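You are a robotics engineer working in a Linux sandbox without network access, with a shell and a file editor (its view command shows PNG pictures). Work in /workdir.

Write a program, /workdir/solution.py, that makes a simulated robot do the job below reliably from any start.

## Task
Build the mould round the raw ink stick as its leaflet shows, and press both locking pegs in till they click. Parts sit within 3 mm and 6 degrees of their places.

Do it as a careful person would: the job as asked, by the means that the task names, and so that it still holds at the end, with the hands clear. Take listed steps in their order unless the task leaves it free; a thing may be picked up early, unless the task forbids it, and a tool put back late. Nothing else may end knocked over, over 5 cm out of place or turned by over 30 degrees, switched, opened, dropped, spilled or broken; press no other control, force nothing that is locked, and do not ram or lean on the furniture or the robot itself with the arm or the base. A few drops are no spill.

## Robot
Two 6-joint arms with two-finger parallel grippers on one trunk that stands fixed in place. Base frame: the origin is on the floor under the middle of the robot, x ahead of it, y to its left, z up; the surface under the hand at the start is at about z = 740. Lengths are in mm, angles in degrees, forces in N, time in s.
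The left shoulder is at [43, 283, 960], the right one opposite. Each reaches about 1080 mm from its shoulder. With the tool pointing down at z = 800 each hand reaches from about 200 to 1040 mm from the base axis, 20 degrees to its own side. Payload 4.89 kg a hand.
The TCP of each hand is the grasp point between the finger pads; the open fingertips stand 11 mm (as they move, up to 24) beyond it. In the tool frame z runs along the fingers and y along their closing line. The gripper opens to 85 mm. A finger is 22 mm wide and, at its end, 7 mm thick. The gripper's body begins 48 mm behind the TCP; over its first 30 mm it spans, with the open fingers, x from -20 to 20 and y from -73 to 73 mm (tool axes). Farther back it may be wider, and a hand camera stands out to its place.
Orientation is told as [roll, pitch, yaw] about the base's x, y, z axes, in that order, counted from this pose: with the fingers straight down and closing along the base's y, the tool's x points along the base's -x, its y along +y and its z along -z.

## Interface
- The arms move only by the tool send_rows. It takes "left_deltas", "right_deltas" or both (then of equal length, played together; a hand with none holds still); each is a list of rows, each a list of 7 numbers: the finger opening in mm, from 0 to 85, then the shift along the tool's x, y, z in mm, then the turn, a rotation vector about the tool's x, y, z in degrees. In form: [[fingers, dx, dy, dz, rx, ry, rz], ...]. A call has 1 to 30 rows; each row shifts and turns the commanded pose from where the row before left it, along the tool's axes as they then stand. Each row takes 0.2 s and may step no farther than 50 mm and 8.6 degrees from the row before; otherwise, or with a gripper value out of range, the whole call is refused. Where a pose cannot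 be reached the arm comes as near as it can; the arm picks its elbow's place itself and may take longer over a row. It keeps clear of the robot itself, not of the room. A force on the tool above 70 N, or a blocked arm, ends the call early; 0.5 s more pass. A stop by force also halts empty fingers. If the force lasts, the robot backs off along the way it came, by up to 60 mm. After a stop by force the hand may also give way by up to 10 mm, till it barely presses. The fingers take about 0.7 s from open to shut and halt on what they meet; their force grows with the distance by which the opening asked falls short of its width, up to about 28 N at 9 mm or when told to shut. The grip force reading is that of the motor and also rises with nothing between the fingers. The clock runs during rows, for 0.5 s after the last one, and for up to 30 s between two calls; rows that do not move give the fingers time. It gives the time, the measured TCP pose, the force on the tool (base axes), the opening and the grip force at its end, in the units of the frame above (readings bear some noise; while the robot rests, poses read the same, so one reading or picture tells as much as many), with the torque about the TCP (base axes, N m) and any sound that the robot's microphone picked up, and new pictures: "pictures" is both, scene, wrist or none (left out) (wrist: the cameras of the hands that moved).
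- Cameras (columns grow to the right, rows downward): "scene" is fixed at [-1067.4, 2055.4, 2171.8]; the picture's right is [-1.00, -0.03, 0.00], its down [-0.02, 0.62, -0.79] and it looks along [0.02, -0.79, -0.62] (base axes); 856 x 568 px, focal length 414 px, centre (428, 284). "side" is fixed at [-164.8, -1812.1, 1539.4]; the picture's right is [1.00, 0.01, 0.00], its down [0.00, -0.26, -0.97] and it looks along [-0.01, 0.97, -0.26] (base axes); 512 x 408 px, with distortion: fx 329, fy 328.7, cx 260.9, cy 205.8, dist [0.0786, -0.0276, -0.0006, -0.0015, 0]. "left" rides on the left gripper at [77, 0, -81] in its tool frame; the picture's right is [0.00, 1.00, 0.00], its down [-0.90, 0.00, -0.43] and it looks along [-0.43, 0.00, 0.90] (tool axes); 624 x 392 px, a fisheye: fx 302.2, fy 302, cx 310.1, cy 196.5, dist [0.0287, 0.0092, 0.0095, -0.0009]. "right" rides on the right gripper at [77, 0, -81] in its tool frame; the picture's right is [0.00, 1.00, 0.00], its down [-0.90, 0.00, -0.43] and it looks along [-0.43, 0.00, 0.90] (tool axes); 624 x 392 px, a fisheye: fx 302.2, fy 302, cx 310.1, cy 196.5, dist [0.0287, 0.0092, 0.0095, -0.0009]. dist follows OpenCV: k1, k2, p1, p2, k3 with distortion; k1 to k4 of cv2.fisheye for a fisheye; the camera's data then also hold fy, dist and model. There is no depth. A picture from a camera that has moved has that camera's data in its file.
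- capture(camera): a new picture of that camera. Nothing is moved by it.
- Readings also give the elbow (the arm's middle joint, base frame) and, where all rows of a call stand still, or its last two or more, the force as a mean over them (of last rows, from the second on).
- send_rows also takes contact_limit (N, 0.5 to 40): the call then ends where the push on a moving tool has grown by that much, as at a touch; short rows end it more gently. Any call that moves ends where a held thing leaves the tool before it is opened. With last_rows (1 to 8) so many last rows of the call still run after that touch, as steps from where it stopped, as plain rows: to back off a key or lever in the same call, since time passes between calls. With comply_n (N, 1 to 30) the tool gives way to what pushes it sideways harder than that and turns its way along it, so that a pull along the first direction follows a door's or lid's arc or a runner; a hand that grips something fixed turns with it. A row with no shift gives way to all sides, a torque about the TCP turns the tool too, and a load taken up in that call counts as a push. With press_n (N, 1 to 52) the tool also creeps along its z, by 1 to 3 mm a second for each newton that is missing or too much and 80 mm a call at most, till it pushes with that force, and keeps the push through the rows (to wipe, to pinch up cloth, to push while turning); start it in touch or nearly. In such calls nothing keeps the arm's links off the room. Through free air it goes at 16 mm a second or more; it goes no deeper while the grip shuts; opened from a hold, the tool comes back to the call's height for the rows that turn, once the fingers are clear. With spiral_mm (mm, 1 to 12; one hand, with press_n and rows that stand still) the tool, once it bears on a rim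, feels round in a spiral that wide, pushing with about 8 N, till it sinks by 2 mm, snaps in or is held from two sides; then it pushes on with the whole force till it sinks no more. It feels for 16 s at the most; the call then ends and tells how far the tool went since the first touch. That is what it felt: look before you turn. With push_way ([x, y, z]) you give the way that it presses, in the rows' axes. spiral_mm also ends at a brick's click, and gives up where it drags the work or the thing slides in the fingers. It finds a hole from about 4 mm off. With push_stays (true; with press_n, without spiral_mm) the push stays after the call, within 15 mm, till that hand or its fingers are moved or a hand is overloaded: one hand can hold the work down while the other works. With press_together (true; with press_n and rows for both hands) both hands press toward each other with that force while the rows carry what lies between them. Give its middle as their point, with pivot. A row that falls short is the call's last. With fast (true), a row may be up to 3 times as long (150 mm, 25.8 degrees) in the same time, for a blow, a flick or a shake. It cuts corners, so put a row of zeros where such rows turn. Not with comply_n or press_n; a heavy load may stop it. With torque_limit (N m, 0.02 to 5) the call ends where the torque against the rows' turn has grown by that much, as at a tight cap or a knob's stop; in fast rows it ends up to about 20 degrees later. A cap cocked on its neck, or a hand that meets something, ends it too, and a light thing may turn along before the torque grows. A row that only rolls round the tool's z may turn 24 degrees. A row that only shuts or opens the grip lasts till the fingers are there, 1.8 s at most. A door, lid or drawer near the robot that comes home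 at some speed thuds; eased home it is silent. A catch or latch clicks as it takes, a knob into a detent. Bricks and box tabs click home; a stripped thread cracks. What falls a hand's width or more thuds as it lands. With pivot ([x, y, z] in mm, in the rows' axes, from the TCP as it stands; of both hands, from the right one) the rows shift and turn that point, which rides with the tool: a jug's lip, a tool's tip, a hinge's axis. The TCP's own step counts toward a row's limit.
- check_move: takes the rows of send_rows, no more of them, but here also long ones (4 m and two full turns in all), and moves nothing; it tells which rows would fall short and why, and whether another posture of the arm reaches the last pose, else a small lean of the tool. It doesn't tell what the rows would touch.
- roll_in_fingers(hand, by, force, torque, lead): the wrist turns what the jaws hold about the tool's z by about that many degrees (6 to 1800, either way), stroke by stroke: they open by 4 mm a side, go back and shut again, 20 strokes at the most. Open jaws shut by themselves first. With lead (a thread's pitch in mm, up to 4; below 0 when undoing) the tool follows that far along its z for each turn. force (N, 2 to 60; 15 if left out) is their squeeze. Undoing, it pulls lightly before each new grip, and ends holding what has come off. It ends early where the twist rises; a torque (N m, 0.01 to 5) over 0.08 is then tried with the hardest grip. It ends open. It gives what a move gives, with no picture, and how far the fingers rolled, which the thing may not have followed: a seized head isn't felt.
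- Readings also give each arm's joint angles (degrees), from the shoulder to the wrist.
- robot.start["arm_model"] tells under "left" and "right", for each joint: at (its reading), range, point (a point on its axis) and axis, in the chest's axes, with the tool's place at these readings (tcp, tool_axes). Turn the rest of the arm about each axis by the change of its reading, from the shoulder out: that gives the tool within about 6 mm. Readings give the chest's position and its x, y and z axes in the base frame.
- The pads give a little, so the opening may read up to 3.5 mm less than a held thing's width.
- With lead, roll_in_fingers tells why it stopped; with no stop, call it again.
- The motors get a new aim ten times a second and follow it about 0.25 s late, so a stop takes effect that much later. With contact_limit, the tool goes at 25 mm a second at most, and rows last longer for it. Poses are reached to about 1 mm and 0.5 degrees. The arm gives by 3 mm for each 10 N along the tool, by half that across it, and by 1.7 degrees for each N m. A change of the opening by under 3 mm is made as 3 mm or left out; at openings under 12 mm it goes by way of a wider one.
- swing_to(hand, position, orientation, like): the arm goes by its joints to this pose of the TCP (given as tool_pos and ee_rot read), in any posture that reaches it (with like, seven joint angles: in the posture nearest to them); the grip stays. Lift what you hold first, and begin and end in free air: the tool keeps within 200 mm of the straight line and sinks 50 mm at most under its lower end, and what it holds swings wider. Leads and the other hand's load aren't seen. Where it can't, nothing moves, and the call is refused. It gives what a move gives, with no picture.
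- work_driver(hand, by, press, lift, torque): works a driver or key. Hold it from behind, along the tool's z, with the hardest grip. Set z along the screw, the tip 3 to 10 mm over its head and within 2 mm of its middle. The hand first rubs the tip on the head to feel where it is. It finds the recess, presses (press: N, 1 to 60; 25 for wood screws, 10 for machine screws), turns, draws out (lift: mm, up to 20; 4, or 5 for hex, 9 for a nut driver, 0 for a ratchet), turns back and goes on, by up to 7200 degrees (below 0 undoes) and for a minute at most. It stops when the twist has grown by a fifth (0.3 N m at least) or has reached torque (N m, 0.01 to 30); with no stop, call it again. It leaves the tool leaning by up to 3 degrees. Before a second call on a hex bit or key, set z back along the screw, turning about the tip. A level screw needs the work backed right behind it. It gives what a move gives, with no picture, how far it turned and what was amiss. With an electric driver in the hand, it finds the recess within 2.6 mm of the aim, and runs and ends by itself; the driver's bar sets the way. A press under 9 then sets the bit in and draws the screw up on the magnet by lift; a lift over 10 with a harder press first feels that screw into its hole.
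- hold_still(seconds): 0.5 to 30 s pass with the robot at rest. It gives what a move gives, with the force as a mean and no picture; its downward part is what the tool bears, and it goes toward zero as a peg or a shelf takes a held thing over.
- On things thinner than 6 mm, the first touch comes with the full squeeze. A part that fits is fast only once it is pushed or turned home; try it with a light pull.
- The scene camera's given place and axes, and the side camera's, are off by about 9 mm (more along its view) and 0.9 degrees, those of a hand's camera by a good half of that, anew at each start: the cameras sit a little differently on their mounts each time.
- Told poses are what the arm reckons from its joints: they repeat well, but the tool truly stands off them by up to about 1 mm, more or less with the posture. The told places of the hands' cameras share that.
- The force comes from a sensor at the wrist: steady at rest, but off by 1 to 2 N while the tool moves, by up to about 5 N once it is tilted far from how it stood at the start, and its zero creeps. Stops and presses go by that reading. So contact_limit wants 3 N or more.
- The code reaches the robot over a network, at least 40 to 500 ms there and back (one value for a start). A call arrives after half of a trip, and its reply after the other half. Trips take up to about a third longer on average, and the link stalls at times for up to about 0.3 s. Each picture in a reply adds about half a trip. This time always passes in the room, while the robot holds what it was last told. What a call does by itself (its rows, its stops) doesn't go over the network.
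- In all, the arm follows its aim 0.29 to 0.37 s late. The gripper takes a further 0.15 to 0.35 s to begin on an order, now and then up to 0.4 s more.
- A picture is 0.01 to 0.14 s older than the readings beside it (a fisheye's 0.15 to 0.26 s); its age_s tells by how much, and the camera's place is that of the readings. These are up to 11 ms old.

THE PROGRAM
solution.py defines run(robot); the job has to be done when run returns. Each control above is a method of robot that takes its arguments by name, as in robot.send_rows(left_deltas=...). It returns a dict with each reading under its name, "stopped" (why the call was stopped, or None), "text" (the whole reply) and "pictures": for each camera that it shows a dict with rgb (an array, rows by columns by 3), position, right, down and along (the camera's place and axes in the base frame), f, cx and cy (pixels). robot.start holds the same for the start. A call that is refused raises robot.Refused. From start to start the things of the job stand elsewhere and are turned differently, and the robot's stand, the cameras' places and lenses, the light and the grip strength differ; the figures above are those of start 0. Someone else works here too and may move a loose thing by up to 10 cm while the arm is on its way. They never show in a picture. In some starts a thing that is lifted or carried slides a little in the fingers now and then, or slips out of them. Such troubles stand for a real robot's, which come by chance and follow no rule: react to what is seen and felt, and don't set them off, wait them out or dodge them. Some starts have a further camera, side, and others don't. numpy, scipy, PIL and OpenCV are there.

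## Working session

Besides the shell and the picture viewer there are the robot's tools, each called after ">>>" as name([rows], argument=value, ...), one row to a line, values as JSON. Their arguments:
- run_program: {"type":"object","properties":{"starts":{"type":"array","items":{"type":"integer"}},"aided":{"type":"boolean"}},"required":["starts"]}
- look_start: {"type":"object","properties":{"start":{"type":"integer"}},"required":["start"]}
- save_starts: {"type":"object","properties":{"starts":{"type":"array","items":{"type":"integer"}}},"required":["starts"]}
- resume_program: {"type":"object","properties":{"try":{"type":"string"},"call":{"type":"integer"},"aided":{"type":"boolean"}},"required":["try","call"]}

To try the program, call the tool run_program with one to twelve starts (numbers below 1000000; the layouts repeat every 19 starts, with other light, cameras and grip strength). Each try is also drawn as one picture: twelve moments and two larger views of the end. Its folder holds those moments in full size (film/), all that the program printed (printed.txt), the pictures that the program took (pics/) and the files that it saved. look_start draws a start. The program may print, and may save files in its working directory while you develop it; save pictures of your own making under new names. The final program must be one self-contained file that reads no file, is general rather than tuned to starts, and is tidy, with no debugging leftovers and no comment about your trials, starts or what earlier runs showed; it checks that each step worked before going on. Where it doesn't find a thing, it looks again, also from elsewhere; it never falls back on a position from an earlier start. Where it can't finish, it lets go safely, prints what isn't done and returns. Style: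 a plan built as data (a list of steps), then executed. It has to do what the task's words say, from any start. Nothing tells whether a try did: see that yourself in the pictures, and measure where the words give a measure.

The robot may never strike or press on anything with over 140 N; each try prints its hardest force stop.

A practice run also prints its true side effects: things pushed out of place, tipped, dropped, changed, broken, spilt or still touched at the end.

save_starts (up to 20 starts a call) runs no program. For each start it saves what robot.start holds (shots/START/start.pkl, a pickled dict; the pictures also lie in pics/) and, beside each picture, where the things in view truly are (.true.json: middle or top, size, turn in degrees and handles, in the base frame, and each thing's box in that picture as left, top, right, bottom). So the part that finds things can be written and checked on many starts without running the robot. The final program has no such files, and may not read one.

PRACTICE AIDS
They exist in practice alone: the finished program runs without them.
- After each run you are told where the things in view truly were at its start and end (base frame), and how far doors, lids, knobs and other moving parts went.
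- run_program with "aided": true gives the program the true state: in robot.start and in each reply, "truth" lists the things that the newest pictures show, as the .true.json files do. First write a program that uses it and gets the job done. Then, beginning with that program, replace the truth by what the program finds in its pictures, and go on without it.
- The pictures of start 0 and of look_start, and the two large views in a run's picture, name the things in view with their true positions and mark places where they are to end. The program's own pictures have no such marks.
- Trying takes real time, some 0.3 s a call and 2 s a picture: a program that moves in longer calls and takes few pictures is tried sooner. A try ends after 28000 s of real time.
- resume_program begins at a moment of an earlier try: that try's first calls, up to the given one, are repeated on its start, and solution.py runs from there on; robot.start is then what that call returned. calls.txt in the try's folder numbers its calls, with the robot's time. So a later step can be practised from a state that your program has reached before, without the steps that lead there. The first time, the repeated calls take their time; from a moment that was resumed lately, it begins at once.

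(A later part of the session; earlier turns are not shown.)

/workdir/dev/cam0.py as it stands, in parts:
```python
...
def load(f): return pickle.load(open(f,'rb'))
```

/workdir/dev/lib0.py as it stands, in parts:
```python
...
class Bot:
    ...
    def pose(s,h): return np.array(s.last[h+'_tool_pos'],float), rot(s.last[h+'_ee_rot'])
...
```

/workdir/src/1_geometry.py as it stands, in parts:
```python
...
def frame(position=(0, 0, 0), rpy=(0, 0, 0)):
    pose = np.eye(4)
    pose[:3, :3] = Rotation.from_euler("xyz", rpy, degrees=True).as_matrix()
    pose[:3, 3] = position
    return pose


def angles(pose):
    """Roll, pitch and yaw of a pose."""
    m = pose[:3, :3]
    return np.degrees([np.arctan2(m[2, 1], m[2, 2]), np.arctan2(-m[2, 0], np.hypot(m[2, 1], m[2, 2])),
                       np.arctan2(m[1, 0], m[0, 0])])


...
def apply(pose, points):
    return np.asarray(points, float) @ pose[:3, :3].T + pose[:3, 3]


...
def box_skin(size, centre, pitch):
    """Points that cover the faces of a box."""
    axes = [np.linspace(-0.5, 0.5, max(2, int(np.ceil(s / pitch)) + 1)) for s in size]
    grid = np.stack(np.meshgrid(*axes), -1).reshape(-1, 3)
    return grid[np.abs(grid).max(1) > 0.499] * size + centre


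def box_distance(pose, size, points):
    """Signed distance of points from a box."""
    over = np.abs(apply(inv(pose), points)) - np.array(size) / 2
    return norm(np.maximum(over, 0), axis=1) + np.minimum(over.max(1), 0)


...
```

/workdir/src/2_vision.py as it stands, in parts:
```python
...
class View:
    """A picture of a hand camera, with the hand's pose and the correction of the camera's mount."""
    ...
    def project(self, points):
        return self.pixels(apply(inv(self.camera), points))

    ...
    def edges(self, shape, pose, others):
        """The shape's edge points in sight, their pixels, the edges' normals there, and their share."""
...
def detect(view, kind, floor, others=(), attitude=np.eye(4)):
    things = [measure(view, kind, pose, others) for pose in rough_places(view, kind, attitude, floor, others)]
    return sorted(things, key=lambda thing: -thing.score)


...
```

```bash
cd /workdir && cat src/2_vision.py
```

```text
# ---------------------------------------------------------------- vision

# Colours as log(R/G), log(G/B) and log brightness, relative to the table: lit from above, then shaded.
COLOURS = {
    "table": [(0.0, 0.0, 0.0), (0.03, 0.02, -0.35), (0.03, 0.0, -0.75), (0.13, 0.14, -0.05),
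              (0.13, 0.14, -0.35)],
    "white": [(0.13, 0.09, 0.35)],
    "black": [(0.16, 0.11, -0.8), (0.16, 0.11, -1.3)],
    "pale": [(0.29, 0.38, 0.12), (0.35, 0.45, -0.55)],
    "copper": [(0.43, 0.40, -0.13), (0.48, 0.44, -0.75)],
    "brown": [(0.40, 0.31, -0.46), (0.42, 0.33, -1.15)],
    "yellow": [(0.28, 0.71, 0.0), (0.30, 0.85, -0.7)],
    "red": [(0.78, 0.19, -0.3), (0.88, 0.14, -1.1)],
    "blue": [(-0.12, -0.26, -0.3), (-0.14, -0.30, -0.8)],
}
COLOUR_SCALE = np.array([1.0, 1.0, 0.35])
GRID = 2.0
GRID_X, GRID_Y = (np.arange(low, high, GRID) for low, high in WORK_AREA)


def table_grid(height):
    return np.stack([*np.meshgrid(GRID_X, GRID_Y, indexing="ij"),
                     np.full((len(GRID_X), len(GRID_Y)), height)], -1)


def sample(image, pixels, mode=cv2.INTER_LINEAR):
    """The image's values at a two-dimensional array of pixel places; 0 outside."""
    return cv2.remap(image, pixels.astype(np.float32), None, mode)


class View:
    """A picture of a hand camera, with the hand's pose and the correction of the camera's mount."""

    def __init__(self, picture, hand, opening, mount):
        self.hand, self.opening = hand, opening
        self.focal = np.array([picture["f"], picture["fy"]], float)
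        self.centre = np.array([picture["cx"], picture["cy"]], float)
        self.lens = np.array(picture["dist"], float)
        axes = np.column_stack([picture["right"], picture["down"], picture["along"]])
        self.told = frame(picture["position"], Rotation.from_matrix(axes).as_euler("xyz", degrees=True))
        self.image = cv2.GaussianBlur(picture["rgb"].astype(np.float32), (0, 0), 0.6) + 4
        self.remount(mount)
        self.image *= 150 / self.table_colour()
        logs = np.log(cv2.GaussianBlur(self.image, (0, 0), 0.6) / 150)
        red, green, blue = np.moveaxis(logs, 2, 0)
        tone = np.dstack([red - green, green - blue, logs.mean(2)]) * COLOUR_SCALE
        shades = [(name, i, shade) for name, row in COLOURS.items() for i, shade in enumerate(row)]
        misfit = np.array([((tone - shade * COLOUR_SCALE) ** 2).sum(2) for _, _, shade in shades], np.float32)
        like = np.exp((misfit.min(0) - misfit) / 0.006)
        self.lit = {name: like[k].astype(np.float16) for k, (name, i, _) in enumerate(shades) if i == 0}
        self.any_shade = {name: like[[n == name for n, _, _ in shades]].max(0).astype(np.float16)
                          for name in COLOURS}

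    def remount(self, mount):
        self.camera = self.told @ mount
        self.eye = self.camera[:3, 3]
        height, width = self.image.shape[:2]
        covered = np.ones((height, width), np.uint8)
        covered[3:-3, 3:-3] = 0
        for size, centre in finger_boxes(self.opening):
            pixels = self.project(apply(self.hand, box_skin(size, centre, 10)))
            cv2.fillConvexPoly(covered, cv2.convexHull(pixels.round().astype(np.int32)), 1)
        self.clear = 1 - cv2.dilate(covered, np.ones((5, 5), np.uint8))

    def table_colour(self):
        pixels = self.project(table_grid(TABLE)[10::2, 100:-60:2]).reshape(-1, 2)
        pixels = np.unique(pixels[self.shows(pixels)].round().astype(int), axis=0)
        colours = self.image[pixels[:, 1], pixels[:, 0]] if len(pixels) > 300 else self.image[self.clear > 0]
        blueness = np.log(colours[:, 2] / colours[:, 0])
        bluish = colours[np.abs(blueness - np.percentile(blueness, 88)) < 0.07]
        return np.median(bluish[bluish.sum(1) >= np.median(bluish.sum(1))], axis=0)

    def pixels(self, points):
        """Pixel places of points given in the camera's frame."""
        radius = np.hypot(points[..., 0], points[..., 1]) + 1e-9
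        angle = np.arctan2(radius, points[..., 2])
        bent = angle * np.polyval([*self.lens[::-1], 1], np.minimum(angle, 1.5) ** 2)
        return points[..., :2] * (bent / radius)[..., None] * self.focal + self.centre

    def project(self, points):
        return self.pixels(apply(inv(self.camera), points))

    def shows(self, pixels):
        height, width = self.clear.shape
        columns, rows = np.moveaxis(pixels.round().astype(int), -1, 0)
        return self.clear[rows.clip(0, height - 1), columns.clip(0, width - 1)] > 0

    def likeness(self, colour, pixels, lit=False):
        """How like the colour the picture is at these places, from 0 to 1; 0 where it is covered."""
        layer = (self.lit if lit else self.any_shade)[colour].astype(np.float32) * self.clear
        return sample(layer, pixels.reshape(-1, *pixels.shape[-2:])).reshape(pixels.shape[:-1])

    def unhidden(self, points, others):
        seen = np.ones(len(points), bool)
        for other in others:
            back = inv(other.pose)
            seen &= ~other.kind.shape.hides(apply(back, points), apply(back, self.eye))
        return seen

    def edges(self, shape, pose, others):
        """The shape's edge points in sight, their pixels, the edges' normals there, and their share."""
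        index = shape.outline(apply(inv(pose), self.eye))
        total = max(1, len(index))
        points = apply(pose, shape.points[index])
        index = index[self.shows(self.project(points)) & self.unhidden(points, others)]
        points = shape.points[index]
        pixels = self.project(apply(pose, points))
        along = self.project(apply(pose, points + 0.1 * shape.tangents[index])) - pixels
        normals = along[:, ::-1] * (1, -1) / (norm(along, axis=1, keepdims=True) + 1e-9)
        return points, pixels, normals, len(index) / total

    def nearest_edges(self, pixels, normals, reach):
        """Offset along each normal to the strongest edge within reach, and that edge's strength."""
        if not len(pixels):
            return np.zeros(0), np.zeros(0)
        half = int(np.ceil(2 * reach)) + 3
        steps = np.arange(-half, half + 1) / 2
        lines = pixels[:, None] + steps[:, None] * normals[:, None]
        along = (normals[:, ::-1] * (1, -1))[:, None]
        profile = sum(sample(self.image, lines + side * along, cv2.INTER_CUBIC) for side in (-1, 0, 1)) / 3
        slope = norm(profile[:, 2:] - profile[:, :-2], axis=2)
        before, here, after, steps = slope[:, :-2], slope[:, 1:-1], slope[:, 2:], steps[2:-2]
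        merit = here * np.exp(-0.5 * (steps / reach) ** 2) * (here >= np.maximum(before, after))
        rows, best = np.arange(len(pixels)), merit.argmax(1)
        a, b, c = before[rows, best], here[rows, best], after[rows, best]
        offset = steps[best] + np.clip(0.25 * (a - c) / (a - 2 * b + c - 1e-6), -0.25, 0.25)
        return offset, b * (merit.max(1) > 0)

    def scale(self, pose):
        """Pixels for each mm at a pose."""
        return self.focal[0] / norm(pose[:3, 3] - self.eye)


def fit_edges(views, shape, poses_at, start, spread, reaches, others=()):
    """Adjusts the unknowns till the shape's edges lie on those of the pictures.

    poses_at(unknowns) gives the shape's pose in each camera's frame; spread tells how far each
    unknown may be expected to lie from start; reaches are the widths of the searches in mm.
    """
    unknowns, spread = np.array(start, float), np.array(spread, float)
    for reach in reaches:
        matches = []
        for view, pose in zip(views, poses_at(unknowns)):
            pose = view.camera @ pose
            width = max(1.5, reach * view.scale(pose))
            points, pixels, normals, _ = view.edges(shape, pose, others)
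            offset, strength = view.nearest_edges(pixels, normals, width)
            matches.append((points, pixels + offset[:, None] * normals, normals,
                            np.clip(strength / 30, 0, 1) * (strength > 6), np.full(len(points), width / 3)))
        trust, tolerance = (np.concatenate([match[k] for match in matches]) for k in (3, 4))

        def misses(values):
            return np.concatenate([((view.pixels(apply(pose, points)) - found) * normals).sum(1)
                                   for view, pose, (points, found, normals, _, _)
                                   in zip(views, poses_at(values), matches)])

        miss = misses(unknowns)
        slopes = np.column_stack([(misses(unknowns + 0.01 * step) - miss) / 0.01
                                  for step in np.eye(len(unknowns))])
        change = np.zeros(len(unknowns))
        for slack in (3, 2, 1, 1):
            weight = trust / (1 + ((miss + slopes @ change) / (slack * tolerance)) ** 2)
            change = -np.linalg.solve(slopes.T * weight @ slopes + np.diag(spread ** -2),
                                      slopes.T * weight @ miss + (unknowns - start) / spread ** 2)
        unknowns += change
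    return unknowns


def fit_pose(views, kind, guess, spread, reaches, others=(), axes=np.eye(3)):
    """The pose near the guess that fits best; spread is along and about the given axes."""
    pivot = np.eye(4)
    pivot[:3, :3], pivot[:3, 3] = axes, guess[:3, 3]
    rest, backs = inv(pivot) @ guess, [inv(view.camera) for view in views]

    def pose_at(values):
        return pivot @ frame(values[:3], values[3:]) @ rest

    return pose_at(fit_edges(views, kind.shape, lambda values: [back @ pose_at(values) for back in backs],
                             np.zeros(6), spread, reaches, others))


def face_marks(kind, attitude):
    """Points on and just outside a thing's upper face, and the colours of the former.

    They are given from its middle, for the thing resting in this attitude, with its height.
    """
    size = np.abs(attitude[:3, :3]) @ kind.size
    if kind is PEG and size[2] < 30:
        inside = [(x, y) for x in (-17, -12, -7) for y in (-5, 0, 5)] + [(x, 0) for x in range(0, 20, 3)]
        outside = [(x, y) for x in (-17, -9) for y in (-15, 15)] + [(-27, 0), (2, 8), (2, -8)]
        colours, top = ["blue"] * 9 + ["yellow"] * 7, 2.0
    else:
        skin = box_skin((size[0] + 9, size[1] + 9, 0), (0, 0, 0), 7)[:, :2]
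        outside = np.unique(skin[(np.abs(skin) > size[:2] / 2 + 4).any(1)], axis=0)
        inside = list(itertools.product(*(np.linspace(2.5 - s / 2, s / 2 - 2.5, int(np.clip(s / 8, 4, 12)))
                                          for s in size[:2])))
        colours, top = [kind.colour] * len(inside), 0.0 if kind is BASE else size[2] / 2
    inside, outside = (np.c_[points, np.full(len(points), top)] for points in (inside, outside))
    return inside, outside, np.array(colours), size[2] if kind is BASE else size[2] / 2


def agreement(view, kind, pose, others=()):
    """How well the picture bears out a pose: the shares of edges found, of colour, and in sight."""
    _, pixels, normals, in_sight = view.edges(kind.shape, pose, others)
    if len(pixels) < 12:
        return 0.0, 0.0, 0.0
    offset, strength = view.nearest_edges(pixels, normals, max(2.0, 1.2 * view.scale(pose)))
    found = np.mean((np.abs(offset) < max(0.9, 0.6 * view.scale(pose))) & (strength > 8))
    points, colours = surface_marks(kind, apply(inv(pose), view.eye))
    points = apply(pose, points)
    pixels = view.project(points)
    seen = view.shows(pixels) & view.unhidden(points, others)
    like = np.zeros(len(points))
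    for colour in set(colours):
        like[colours == colour] = view.likeness(colour, pixels[colours == colour])
    return found, like[seen].mean() if seen.any() else 0.0, in_sight


def surface_marks(kind, eye):
    """Points on the faces that are turned to the eye (in the thing's frame), and their colours."""
    if kind is PEG:
        across = np.r_[0, eye[1:]] / (norm(eye[1:]) + 1e-9)
        along = np.r_[np.linspace(-18, -6, 7), np.linspace(4, 19, 7)]
        points = np.outer(along, (1, 0, 0)) + np.outer(np.where(along < 0, 9.5, 3.8), across)
        return points, np.where(along < 0, "blue", "yellow")
    size = np.array(kind.size, float)
    centre = np.array([0, 0, -size[2] / 2 * (kind is BASE)])
    facing = np.abs(eye - centre) / norm(eye - centre) * size.prod() / size
    faces = []
    for axis in np.nonzero(facing > 0.5 * facing.max())[0]:
        normal = np.eye(3)[axis] * np.sign((eye - centre)[axis])
        faces.append(box_skin((size - 5) * (normal == 0), centre + normal * size / 2, 6))
    points = np.vstack(faces)
    return points, np.full(len(points), kind.colour)


def rough_places(view, kind, attitude, floor, others):
    """Poses at which the picture has a patch of the thing's colour and outline, the best first."""
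    inside, outside, colours, height = face_marks(kind, attitude)
    grid = table_grid(floor + height + inside[0, 2])
    pixels = view.project(grid)
    margin = int(max(kind.size) / 2 / GRID) + 12
    layers = {colour: np.pad(view.likeness(colour, pixels, lit=kind is not PEG), margin)
              for colour in set(colours)}
    body = cv2.blur(sum(layers.values()), (5, 5))[margin:-margin, margin:-margin]
    cells = np.argwhere(body > 0.4)
    cells = cells[view.unhidden(grid[cells[:, 0], cells[:, 1]], others)]
    if len(cells) > 4000:
        cells = cells[(cells % 2 == 0).all(1)]
    if not len(cells):
        return []

    def cover(colour, marks, yaw):
        spots = cells[:, None] + margin + (apply(frame(rpy=(0, 0, yaw)), marks)[:, :2] / GRID).round().astype(int)
        return layers[colour][spots[..., 0], spots[..., 1]].mean(1)

    yaws = np.arange(0, 360 if kind is PEG else 180, 4 if max(kind.size) > 90 else 9)
    scores = np.array([np.mean([cover(colour, inside[colours == colour], yaw) for colour in layers], axis=0)
                       - cover(kind.colour, outside, yaw) for yaw in yaws])
    best, places = scores.max(0), []
    while best.max() > 0.35 and len(places) < kind.count + 3:
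        k = best.argmax()
        x, y, _ = grid[tuple(cells[k])]
        pose = frame((x, y, floor + height), (0, 0, yaws[scores[:, k].argmax()])) @ attitude
        places.append(pose)
        best[box_distance(pose, kind.size, np.c_[grid[cells[:, 0], cells[:, 1], :2],
                                                 np.full(len(cells), pose[2, 3])]) < 3] = 0
    return places


ON_TABLE = (5, 5, 0.3, 0.1, 0.1, 6)


def measure(view, kind, guess, others=(), spread=ON_TABLE, reaches=(4, 3, 2, 1, 0.5, 0.5)):
    """The thing near the guess, scored by how well the picture bears it out."""
    pose = fit_pose([view], kind, guess, spread, reaches, others)
    found, colour, in_sight = agreement(view, kind, pose, others)
    return Thing(kind, pose, found * min(1.0, colour / 0.6) * min(1.0, in_sight / 0.6))


def detect(view, kind, floor, others=(), attitude=np.eye(4)):
    things = [measure(view, kind, pose, others) for pose in rough_places(view, kind, attitude, floor, others)]
    return sorted(things, key=lambda thing: -thing.score)


def slide_onto_edges(view, kind, guess, shifts, others=()):
    """Of the poses guess @ shift, the one whose edges lie on the most contrast."""
    points, _, normals, _ = view.edges(kind.shape, guess, others)
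    if not len(points):
        return guess
    soft = cv2.GaussianBlur(view.image, (0, 0), 1.2)
    pixels = np.array([view.project(apply(guess @ shift, points)) for shift in shifts])
    contrast = norm(sample(soft, pixels + 1.5 * normals) - sample(soft, pixels - 1.5 * normals), axis=2)
    return guess @ shifts[(np.minimum(contrast, 40) * view.shows(pixels)).sum(1).argmax()]


def calibrate(views, mount, base):
    """The camera's mount and the base's pose that fit all views of the base at once."""
    backs = [inv(view.told) for view in views]

    def unpack(values):
        return frame(values[:3], values[3:6]), frame(values[6:9], values[9:])

    def poses_at(values):
        correction, pose = unpack(values)
        return [inv(correction) @ back @ pose for back in backs]

    start = np.r_[mount[:3, 3], angles(mount), base[:3, 3], angles(base)]
    spread = (8, 8, 12, 1, 1, 1, 15, 15, 0.5, 0.1, 0.1, 4)
    mount, base = unpack(fit_edges(views, BASE.shape, poses_at, start, spread, (2, 1, 0.5, 0.5)))
    for view in views:
        view.remount(mount)
    return mount, base
```

```bash
cd /workdir && cat dev/lib1.py && ls runs shots | head -100
```

```text
import numpy as np, cv2, pickle
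from scipy.spatial.transform import Rotation as Rot
R0=np.diag([-1.,1.,-1.])
def rot(rpy): return Rot.from_euler('xyz',rpy,degrees=True).as_matrix()@R0
class Arm:
    def __init__(s,robot,h):
        s.r=robot; s.h=h; s.last=robot.start; s.g=85.
        s.p=np.array(s.last[h+'_tool_pos'],float); s.e=np.array(s.last[h+'_ee_rot'],float)
    def rows(s,p,e,step=40,turn=8):
        p=np.array(p,float); e=np.array(e,float)
        n=int(max(1,np.ceil(np.linalg.norm(p-s.p)/step),np.ceil(np.linalg.norm(e-s.e)/turn)))
        out=[]
        for i in range(n):
            Ra=rot(s.e+(e-s.e)*i/n); Rb=rot(s.e+(e-s.e)*(i+1)/n)
            out.append([s.g,*map(float,Ra.T@(p-s.p)/n),*map(float,Rot.from_matrix(Ra.T@Rb).as_rotvec(degrees=True))])
        s.p,s.e=p,e
        return out
    def send(s,rows,**k):
        k.setdefault('pictures','none')
        while rows:
            s.last=s.r.send_rows(**{s.h+'_deltas':rows[:30]},**k); rows=rows[30:]
            if s.last['stopped']: print('STOP',s.last['stopped'][:60]); break
        return s.last
    def show(s,t=''):
        h=s.h;print(t,h,np.round(s.p,1),np.round(s.e,1),'err',np.round(np.array(s.last[h+'_tool_pos'])-s.p,2),np.round(np.array(s.last[h+'_ee_rot'])-s.e,2),'F',s.last[h+'_wrist_force'],'t',s.last['time'])
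    def move(s,p,e,step=40,still=3,**k):
        s.send(s.rows(p,e,step)+[[s.g,0,0,0,0,0,0]]*still,**k); s.show('move')
    def grip(s,g):
        s.g=g; s.send([[g,0,0,0,0,0,0]]*3)
        print('grip',g,s.last[s.h+'_opening'],s.last[s.h+'_grasp_force'])
    def snap(s,name):
        r=s.r.capture(camera=s.h); pic=r['pictures'][s.h]
        pickle.dump((pic,r.get('truth'),{k:v for k,v in s.last.items() if k!='pictures'}),open(f'{name}.pkl','wb'))
        cv2.imwrite(f'{name}.png',pic['rgb'][:,:,::-1])
        return pic
runs:
002_start3
003_start0
004_start0
005_start0

shots:
0
1
10
10048
1039
11
11049
12
12050
13
13051
14
14052
15
15053
16
16054
17
17055
18
18056
19
19057
2
20
20058
2040
21
22
23
24
25
26
27
28
29
3
30
3041
31
32
33
34
35
36
37
38
4
4042
5
5043
6
6044
7
7045
8
8046
9
9047
```

```bash
cd /workdir && ls shots/1 shots/1/pics && cat shots/1/pics/000_left.true.json | head -80 && python3 -c "
import pickle
s=pickle.load(open('shots/1/start.pkl','rb'))
for k,v in s.items():
    if k=='pictures':
        for n,p in v.items(): print(n,{a:(b if a!='rgb' else b.shape) for a,b in p.items()})
    else: print(k,':',v)
"
```

```text
shots/1:
pics
start.pkl

shots/1/pics:
000_left.json
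000_left.png
000_left.true.json
000_right.json
000_right.png
000_right.true.json
000_scene.json
000_scene.png
000_scene.true.json
000_side.json
000_side.png
000_side.true.json
{"time_s": 0.0, "things": [{"name": "carved die", "centre": [617.0, 249.0, 746.0], "size": [80.0, 24.0, 12.0], "yaw": -67.0, "tilt": 0, "foot_top_z": [740.0, 752.0], "box": [310, 101, 376, 144]}, {"name": "end block", "centre": [601.0, 29.0, 754.0], "size": [24.0, 24.0, 28.0], "yaw": -156.0, "tilt": 0, "foot_top_z": [740.0, 768.0], "box": [158, 102, 191, 130]}, {"name": "side cheek", "centre": [550.0, -144.0, 754.0], "size": [130.0, 16.0, 28.0], "yaw": 175.0, "tilt": 0, "foot_top_z": [740.0, 768.0], "box": [43, 38, 99, 141]}, {"name": "end block", "centre": [506.0, 217.0, 754.0], "size": [24.0, 24.0, 28.0], "yaw": -63.0, "tilt": 0, "foot_top_z": [740.0, 768.0], "box": [305, 19, 334, 48]}, {"name": "side cheek", "centre": [717.0, -295.0, 754.0], "size": [130.0, 16.0, 28.0], "yaw": 2.0, "tilt": 0, "foot_top_z": [740.0, 768.0], "box": [16, 158, 55, 231]}, {"name": "raw ink stick", "centre": [764.0, -11.0, 746.0], "size": [77.0, 22.0, 12.0], "yaw": 104.0, "tilt": 0, "foot_top_z": [740.0, 752.0], "box": [149, 209, 195, 232]}, {"name": "red pressing block", "centre": [545.0, -33.0, 749.0], "size": [80.0, 24.0, 18.0], "yaw": 15.0, "tilt": 0, "foot_top_z": [740.0, 758.0], "box": [106, 43, 157, 112]}, {"name": "mould yoke", "centre": [492.0, -276.0, 746.0], "size": [192.0, 26.0, 12.0], "yaw": 85.0, "tilt": 0, "foot_top_z": [740.0, 752.0], "box": [-27, 39, 62, 94]}, {"name": "blue locking peg", "centre": [519.0, 130.0, 749.0], "size": [19.0, 19.0, 44.0], "yaw": 139.0, "tilt": 90, "foot_top_z": [738.0, 760.0], "box": [229, 32, 265, 63]}, {"name": "blue locking peg", "centre": [615.0, -362.0, 749.0], "size": [19.0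, 19.0, 44.0], "yaw": 82.0, "tilt": 90, "foot_top_z": [740.0, 759.0], "box": [-10, 136, 9, 150]}, {"name": "brass brush cap", "centre": [620.0, 385.0, 761.0], "size": [13.0, 13.0, 42.0], "yaw": -90.0, "tilt": 0, "foot_top_z": [740.0, 782.0], "box": [436, 123, 457, 141]}, {"name": "peg holder", "centre": [567.0, -298.0, 756.0], "size": [100.0, 44.0, 32.0], "yaw": -90.0, "tilt": 0, "foot_top_z": [740.0, 772.0], "box": [-18, 95, 41, 135]}, {"name": "cork stopper", "centre": [697.0, 387.0, 751.0], "size": [40.0, 40.0, 22.0], "yaw": -90.0, "tilt": 0, "foot_top_z": [740.0, 762.0], "box": [422, 168, 452, 198]}, {"name": "pocket brush", "centre": [539.0, 435.0, 752.0], "size": [13.0, 13.0, 126.0], "yaw": 0.0, "tilt": 90, "foot_top_z": [745.0, 760.0], "box": [440, 63, 524, 85]}, {"name": "white mixing dish", "centre": [620.0, 462.0, 749.0], "size": [48.0, 48.0, 18.0], "yaw": -90.0, "tilt": 0, "foot_top_z": [740.0, 758.0], "box": [472, 114, 509, 152]}, {"name": "teal water pot", "centre": [697.0, 465.0, 761.0], "size": [40.0, 40.0, 42.0], "yaw": -90.0, "tilt": 0, "foot_top_z": [740.0, 782.0], "box": [468, 168, 504, 205]}]}stopped : None
text : time: 0.0
left_tool_pos: [617.5, 207.2, 1044.0]
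left_ee_rot: [0.0, 0.0, 0.0]
left_wrist_force: [0.0, 0.0, 0.0]
left_wrist_torque: [0.0, 0.0, 0.0]
left_opening: 85.2
left_grasp_force: 0.0
left_joint angles: [7.9, 13.5, 0.0, 89.3, 102.8, 90.0, 7.9]
left_elbow: [157.2, 399.0, 1373.0]
right_tool_pos: [522.4, -204.3, 1071.9]
right_ee_rot: [0.0, 0.0, -0.1]
right_wrist_force: [0.0, 0.0, 0.0]
right_wrist_torque: [0.0, 0.0, 0.0]
right_opening: 85.2
right_grasp_force: 0.0
right_joint angles: [9.8, 0.9, 0.0, 99.5, 100.4, 90.0, 9.9]
right_elbow: [65.2, -412.0, 1385.0]
chest position: [-0.0, 0.1, 959.8]
chest axes: [[1.0, 0.0, 0.0], [0.0, 1.0, 0.0], [0.0, 0.0, 1.0]]
time : 0.0
left_tool_pos : [617.5, 207.2, 1044.0]
left_ee_rot : [0.0, 0.0, 0.0]
left_wrist_force : [0.0, 0.0, 0.0]
left_wrist_torque : [0.0, 0.0, 0.0]
left_opening : 85.2
left_grasp_force : 0.0
left_joint angles : [7.9, 13.5, 0.0, 89.3, 102.8, 90.0, 7.9]
left_elbow : [157.2, 399.0, 1373.0]
right_tool_pos : [522.4, -204.3, 1071.9]
right_ee_rot : [0.0, 0.0, -0.1]
right_wrist_force : [0.0, 0.0, 0.0]
right_wrist_torque : [0.0, 0.0, 0.0]
right_opening : 85.2
right_grasp_force : 0.0
right_joint angles : [9.8, 0.9, 0.0, 99.5, 100.4, 90.0, 9.9]
right_elbow : [65.2, -412.0, 1385.0]
chest position : [-0.0, 0.1, 959.8]
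chest axes : [[1.0, 0.0, 0.0], [0.0, 1.0, 0.0], [0.0, 0.0, 1.0]]
scene {'position': array([ 820.9, -373.8, 2339.1]), 'right': array([0.5885, 0.8085, 0.    ]), 'down': array([ 0.6517, -0.4743, -0.5918]), 'along': array([-0.4785,  0.3482, -0.8061]), 'f': 310.2, 'cx': 428.0, 'cy': 284.0, 'age_s': 0.043, 'rgb': (568, 856, 3)}
right {'position': array([ 446. , -204.7, 1154. ]), 'right': array([ 1.2e-03,  1.0e+00, -1.0e-04]), 'down': array([ 0.902 , -0.0011,  0.4317]), 'along': array([ 4.317e-01, -6.000e-04, -9.020e-01]), 'f': 302.2, 'cx': 310.1, 'cy': 196.5, 'fy': 302.0, 'dist': array([ 0.0287,  0.0092,  0.0095, -0.0009]), 'model': 'fisheye', 'age_s': 0.189, 'rgb': (392, 624, 3)}
left {'position': array([ 540.4,  207.8, 1125.6]), 'right': array([-3.e-04,  1.e+00,  2.e-04]), 'down': array([9.019e-01, 1.000e-04, 4.321e-01]), 'along': array([ 4.321e-01,  2.000e-04, -9.019e-01]), 'f': 302.2, 'cx': 310.1, 'cy': 196.5, 'fy': 302.0, 'dist': array([ 0.0287,  0.0092,  0.0095, -0.0009]), 'model': 'fisheye', 'age_s': 0.164, 'rgb': (392, 624, 3)}
side {'position': array([ -481.4, -1582.2,  1479.2]), 'right': array([ 0.9917, -0.1285,  0.    ]), 'down': array([-0.0353, -0.2722, -0.9616]), 'along': array([ 0.1236,  0.9536, -0.2745]), 'f': 246.4, 'cx': 260.9, 'cy': 205.8, 'fy': 246.1, 'dist': array([ 0.0786, -0.0276, -0.0006, -0.0015,  0.    ]), 'model': 'radial', 'age_s': 0.093, 'rgb': (408, 512, 3)}
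arm_model : {'left': {'at': [7.9, 13.52, 0.0, 89.33, 102.84, 90.0, 7.92], 'range': [[-170.0, 170.0], [-95.0, 112.0], [0.0, 0.0], [2.0, 164.0], [-66.0, 273.0], [-170.0, 170.0], [-175.0, 175.0]], 'point': [[60.0, 420.0, 0.0], [41.0, 283.3, 0.0], [41.0, 283.3, 0.0], [157.4, 399.4, 413.2], [536.0, 346.9, 326.1], [518.5, 221.1, 326.1], [617.6, 207.3, 226.1]], 'axis': [[0.0, 0.0, -1.0], [0.1375, 0.9905, 0.0], [0.0, 0.0, 0.0], [0.1375, 0.9905, 0.0], [-0.1375, -0.9905, 0.0], [0.9905, -0.1375, -0.0001], [0.0002, 0.0, 1.0]], 'slides': [False, False, False, False, False, False, False], 'tcp': [617.6, 207.3, 84.0], 'tool_axes': [[-1.0, -0.0004, 0.0002], [-0.0004, 1.0, 0.0], [-0.0002, 0.0, -1.0]]}, 'right': {'at': [9.79, 0.91, 0.0, 99.5, 100.39, 90.01, 9.86], 'range': [[-170.0, 170.0], [-95.0, 112.0], [0.0, 0.0], [2.0, 164.0], [-66.0, 273.0], [-170.0, 170.0], [-175.0, 175.0]], 'point': [[60.0, -420.0, 0.0], [36.5, -284.0, 0.0], [36.5, -284.0, 0.0], [65.5, -411.9, 424.9], [445.4, -346.4, 354.1], [423.8, -221.2, 354.1], [522.3, -204.2, 254.1]], 'axis': [[0.0, 0.0, 1.0], [-0.1701, 0.9854, 0.0], [0.0, 0.0, 0.0], [-0.1701, 0.9854, 0.0], [0.1701, -0.9854, 0.0], [-0.9854, -0.1701, 0.0003], [-0.0003, -0.0002, -1.0]], 'slides': [False, False, False, False, False, False, False], 'tcp': [522.3, -204.3, 112.0], 'tool_axes': [[-1.0, 0.0011, 0.0003], [0.0011, 1.0, -0.0002], [-0.0003, -0.0002, -1.0]]}}
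```

View /workdir/start0/pics/000_left.png

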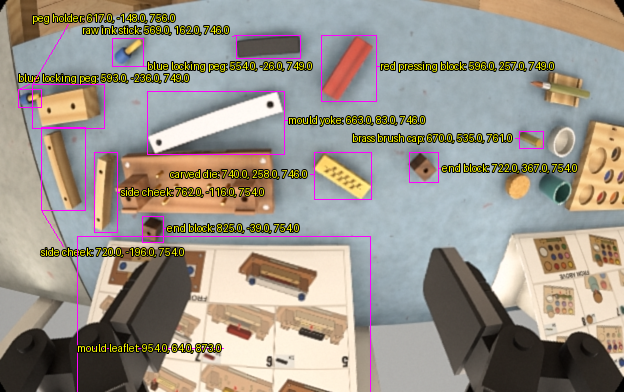

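View /workdir/start0/pics/000_right.png

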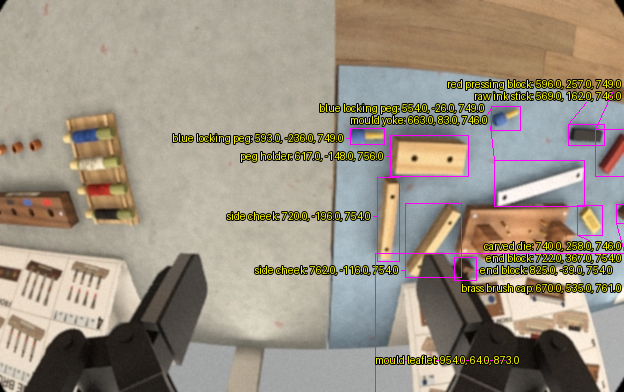

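```bash
cd /workdir && cat > dev/load.py <<'EOF'
import glob, sys
def load(upto=9):
    ns={'__name__':'sol'}
    import types
    m=types.ModuleType('sol'); sys.modules['sol']=m
    for f in sorted(glob.glob('/workdir/src/[0-9]_*.py')):
        if int(f.split('/')[-1][0])<=upto:
            exec(compile(open(f).read(),f,'exec'),m.__dict__)
    return m
NAMES={'carved die':'DIE','end block':'END','side cheek':'CHEEK','raw ink stick':'INK','red pressing block':'RED','mould yoke':'YOKE','blue locking peg':'PEG','peg holder':'HOLDER'}
EOF
cat > dev/t_detect.py <<'EOF'
import sys,pickle,json,time; sys.path.insert(0,'/workdir/dev')
from load import *
import numpy as np, cv2
S=load(2)
def draw(view,things,img,k=2):
    for t in things:
        _,px,_,_=view.edges(t.kind.shape,t.pose,())
        col=(0,255,0) if t.score>0.45 else (0,0,255)
        for p in px: cv2.circle(img,(int((p[0]+.5)*k),int((p[1]+.5)*k)),1,col,-1)
        c=view.project(t.pose[:3,3][None])[0]
        cv2.putText(img,f'{t.kind.name[:5]} {t.score:.2f}',(int(c[0]*k),int(c[1]*k)),0,0.45,(255,0,255),1)
for st in sys.argv[1:]:
    s=pickle.load(open(f'/workdir/shots/{st}/start.pkl','rb'))
    for h in ('left','right'):
        t0=time.process_time()
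        hand=S.frame(s[h+'_tool_pos'],s[h+'_ee_rot'])
        v=S.View(s['pictures'][h],hand,85,np.eye(4))
        t1=time.process_time()
        truth=json.load(open(f'/workdir/shots/{st}/pics/000_{h}.true.json'))['things']
        img=cv2.resize(s['pictures'][h]['rgb'][:,:,::-1],None,fx=2,fy=2,interpolation=cv2.INTER_CUBIC)
        for kind in (S.BASE,)+S.LOOSE_KINDS:
            th=S.detect(v,kind,740.)
            draw(v,th,img)
            tr=[t for t in truth if getattr(S,NAMES.get(t['name'],'inv'))is kind]
            out=[]
            for t in th:
                d=min([np.linalg.norm(np.array(x['centre'][:2])-t.pose[:2,3]) for x in tr]+[999])
                out.append(f'{t.score:.2f}@{d:.0f}' if kind is not S.BASE else f'{t.score:.2f}@{t.pose[:2,3].round()},{S.angles(t.pose)[2]:.0f}')
            print(st,h,kind.name,len(tr),out)
        print('time',t1-t0,time.process_time()-t1)
        cv2.imwrite(f'/workdir/view/det_{st}_{h}.png',img)
EOF
python3 dev/t_detect.py 0 1
```

```text
0 left base 0 ['0.55@[738.  47.],89']
0 left peg holder 1 ['0.92@16', '0.41@146']
0 left carved die 1 ['0.65@7']
0 left end block 2 ['1.00@10', '0.91@10', '0.29@208', '0.18@175', '0.17@347']
0 left side cheek 2 ['0.97@16', '0.92@14', '0.35@110', '0.33@629', '0.13@262']
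0 left ink stick 1 ['0.93@14', '0.69@380', '0.42@426']
0 left pressing block 1 ['0.70@12']
0 left yoke 1 ['0.88@12', '0.41@302', '0.35@322', '0.35@372']
0 left locking peg 2 ['0.98@16', '0.82@21', '0.29@328', '0.21@361', '0.19@311']
time 0.379003186 0.9326331259999999
0 right base 0 ['0.72@[743.  57.],90', '0.07@[457.  97.],95']
0 right peg holder 1 ['0.93@6', '0.12@118', '0.04@313']
0 right carved die 1 ['0.97@14']
0 right end block 2 ['0.43@410', '0.39@220', '0.35@190', '0.31@120', '0.18@446']
0 right side cheek 2 ['0.96@5', '0.95@7', '0.41@128', '0.31@421', '0.31@114']
0 right ink stick 1 ['0.98@14', '0.22@158']
0 right pressing block 1 ['0.68@10']
0 right yoke 1 ['0.84@10', '0.39@106', '0.32@279', '0.30@354']
0 right locking peg 2 ['0.98@5', '0.97@8', '0.36@315', '0.35@351', '0.35@327']
time 0.3437096259999999 1.0518044940000002
1 left base 0 ['0.45@[696. -81.],90']
1 left peg holder 1 ['0.73@13', '0.33@207', '0.16@152', '0.07@778']
1 left carved die 1 ['0.70@0', '0.04@154']
1 left end block 2 ['1.00@2', '0.99@1', '0.18@103', '0.16@309', '0.13@293']
1 left side cheek 2 ['1.00@3', '0.91@5', '0.32@607', '0.28@109', '0.22@102']
1 left ink stick 1 ['0.85@2']
1 left pressing block 1 ['0.94@2']
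1 left yoke 1 ['0.66@37', '0.55@433', '0.46@538', '0.27@403']
1 left locking peg 2 ['0.96@1', '0.29@157', '0.26@136', '0.26@138', '0.15@324']
time 0.3368313380000001 0.7773681160000003
1 right base 0 ['0.85@[ 698. -106.],90']
1 right peg holder 1 ['0.98@6', '0.14@162', '0.07@142']
1 right carved die 1 ['0.96@7']
1 right end block 2 ['0.94@6', '0.91@6', '0.39@362', '0.27@424', '0.09@351']
1 right side cheek 2 ['1.00@6', '0.96@7', '0.36@197', '0.32@135', '0.18@251']
1 right ink stick 1 ['0.66@116', '0.64@173', '0.57@74']
1 right pressing block 1 ['0.97@6']
1 right yoke 1 ['1.00@6', '0.66@411', '0.49@842', '0.39@477']
1 right locking peg 2 ['0.83@6', '0.82@7', '0.30@153', '0.29@135', '0.29@127']
time 0.3351841069999999 0.8140499290000003
```

View /workdir/view/det_0_left.png

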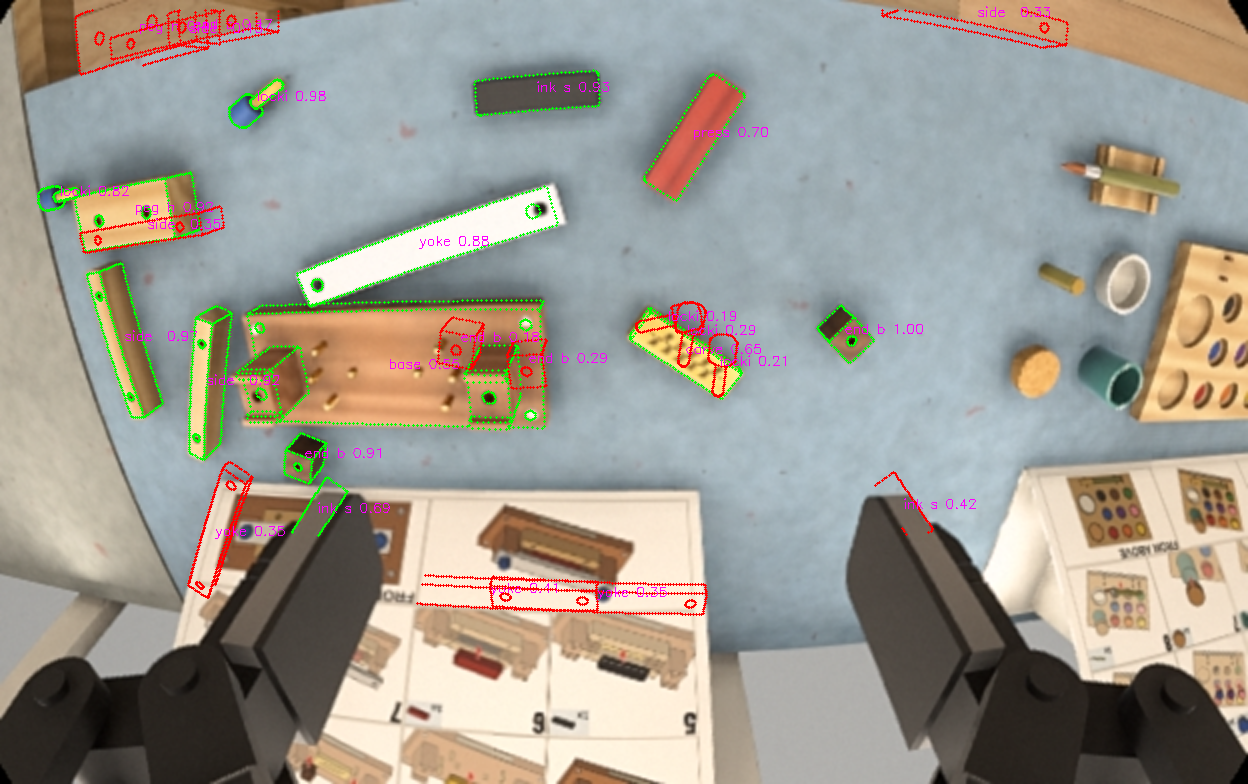

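View /workdir/view/det_1_right.png

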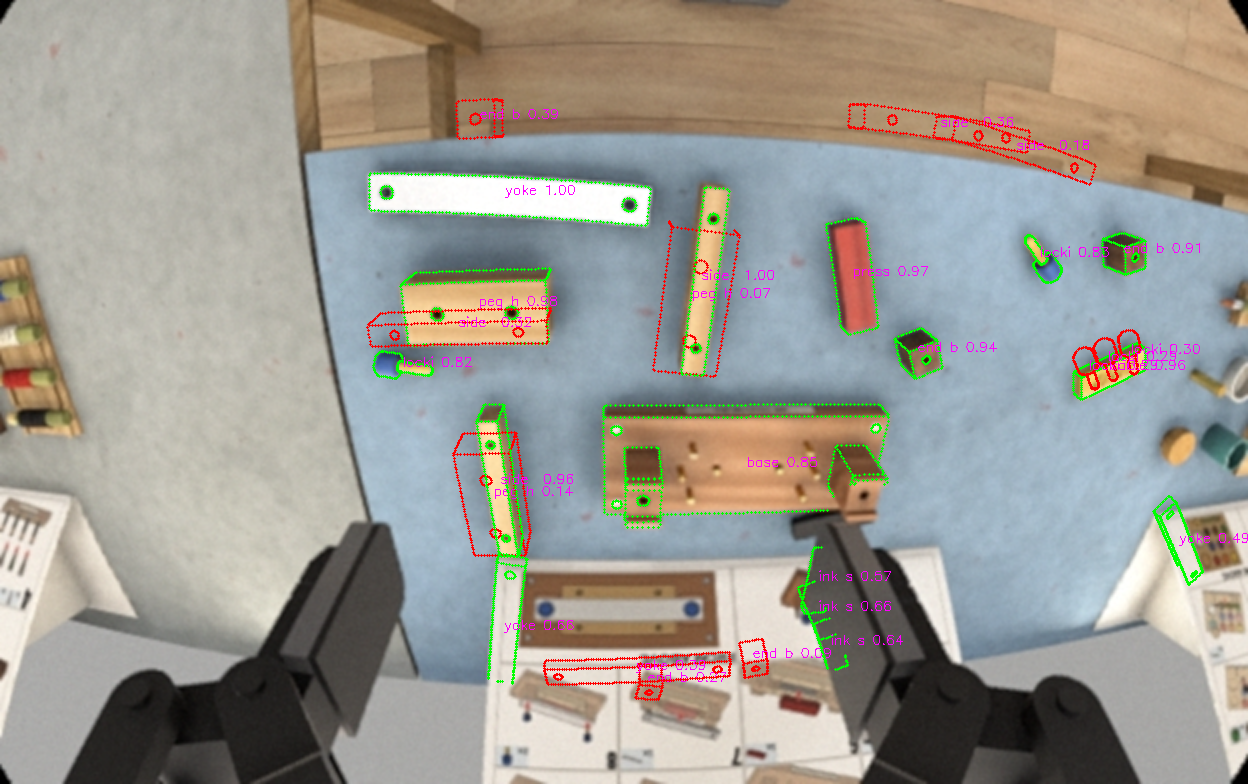

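```bash
cd /workdir && cat > dev/t_layout.py <<'EOF'
import sys,pickle,json,glob; sys.path.insert(0,'/workdir/dev')
from load import *
import numpy as np
S=load(1)
lay={}
for d in glob.glob('shots/*'):
    st=int(d.split('/')[1])
    for f in glob.glob(d+'/pics/*.true.json'):
        for t in json.load(open(f))['things']:
            L=lay.setdefault(st%19,[])
            if not any(x['name']==t['name'] and np.linalg.norm(np.array(x['centre'])-t['centre'])<12 for x in L): L.append(t)
pickle.dump(lay,open('dev/layouts.pkl','wb'))
def pose(t):
    if t['tilt']==90: return S.frame(t['centre'],(0,0,t['yaw'])),(t['size'][2],t['size'][0],t['size'][1])
    return S.frame(t['centre'],(0,0,t['yaw'])),t['size']
for k in sorted(lay):
    L=lay[k]
    print(k,len([t for t in L if t['name'] in NAMES]),[(t['name'],t['centre'],t['size'],t['yaw'],t['tilt']) for t in L if 'leaf' in t['name']])
    parts=[t for t in L if t['name'] in NAMES and t['name']!='peg holder']
    oth=[t for t in L if t['name'] not in NAMES and 'leaf' not in t['name']]
    best=[]
    for p in parts:
        P,s=pose(p); pts=S.apply(P,S.box_skin(s,(0,0,0),5))
        for o in oth:
            best.append((round(S.box_distance(*pose(o),pts).min()),p['name'],o['name']))
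    print('    ',sorted(best)[:2])
EOF
python3 dev/t_layout.py
```

```text
0 11 [('mould leaflet', [954.0, 64.0, 873.0], [420.0, 193.0, 265.0], -89.0, 0)]
     [(133, 'end block', 'cork stopper'), (151, 'end block', 'brass brush cap')]
1 11 []
     [(88, 'carved die', 'brass brush cap'), (101, 'carved die', 'cork stopper')]
2 11 []
     [(146, 'red pressing block', 'cork stopper'), (154, 'end block', 'cork stopper')]
3 11 [('mould leaflet', [906.0, -17.0, 873.0], [420.0, 193.0, 265.0], -91.0, 0)]
     [(93, 'carved die', 'cork stopper'), (129, 'carved die', 'brass brush cap')]
4 11 []
     [(91, 'raw ink stick', 'brass brush cap'), (101, 'raw ink stick', 'cork stopper')]
5 11 []
     [(135, 'raw ink stick', 'cork stopper'), (156, 'raw ink stick', 'brass brush cap')]
6 11 []
     [(162, 'end block', 'cork stopper'), (180, 'end block', 'brass brush cap')]
7 11 [('mould leaflet', [873.0, -115.0, 873.0], [420.0, 193.0, 265.0], -90.0, 0)]
     [(128, 'red pressing block', 'cork stopper'), (132, 'carved die', 'brass brush cap')]
8 11 [('mould leaflet', [896.0, -68.0, 873.0], [420.0, 193.0, 265.0], -88.0, 0)]
     [(117, 'raw ink stick', 'cork stopper'), (137, 'raw ink stick', 'brass brush cap')]
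9 11 [('mould leaflet', [893.0, 117.0, 873.0], [420.0, 193.0, 265.0], -88.0, 0)]
     [(142, 'end block', 'cork stopper'), (159, 'raw ink stick', 'brass brush cap')]
10 11 []
     [(73, 'red pressing block', 'cork stopper'), (81, 'carved die', 'brass brush cap')]
11 11 [('mould leaflet', [885.0, 43.0, 873.0], [420.0, 193.0, 265.0], -91.0, 0)]
     [(279, 'carved die', 'brass brush cap'), (288, 'end block', 'cork stopper')]
12 11 [('mould leaflet', [903.0, -50.0, 873.0], [420.0, 193.0, 265.0], -90.0, 0)]
     [(151, 'raw ink stick', 'brass brush cap'), (159, 'raw ink stick', 'cork stopper')]
13 11 [('mould leaflet', [904.0, 67.0, 873.0], [420.0, 193.0, 265.0], -91.0, 0)]
     [(130, 'carved die', 'brass brush cap'), (151, 'carved die', 'brush rest')]
14 11 [('mould leaflet', [894.0, -3.0, 873.0], [420.0, 193.0, 265.0], -91.0, 0)]
     [(150, 'raw ink stick', 'cork stopper'), (179, 'carved die', 'brass brush cap')]
15 11 []
     [(179, 'raw ink stick', 'brass brush cap'), (186, 'red pressing block', 'cork stopper')]
16 11 []
     [(157, 'carved die', 'brass brush cap'), (170, 'carved die', 'brush rest')]
17 11 []
     [(209, 'carved die', 'cork stopper'), (226, 'raw ink stick', 'brass brush cap')]
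18 11 [('mould leaflet', [903.0, 37.0, 873.0], [420.0, 193.0, 265.0], -88.0, 0)]
     [(285, 'side cheek', 'cane rest'), (316, 'side cheek', 'black-bound cane')]
```

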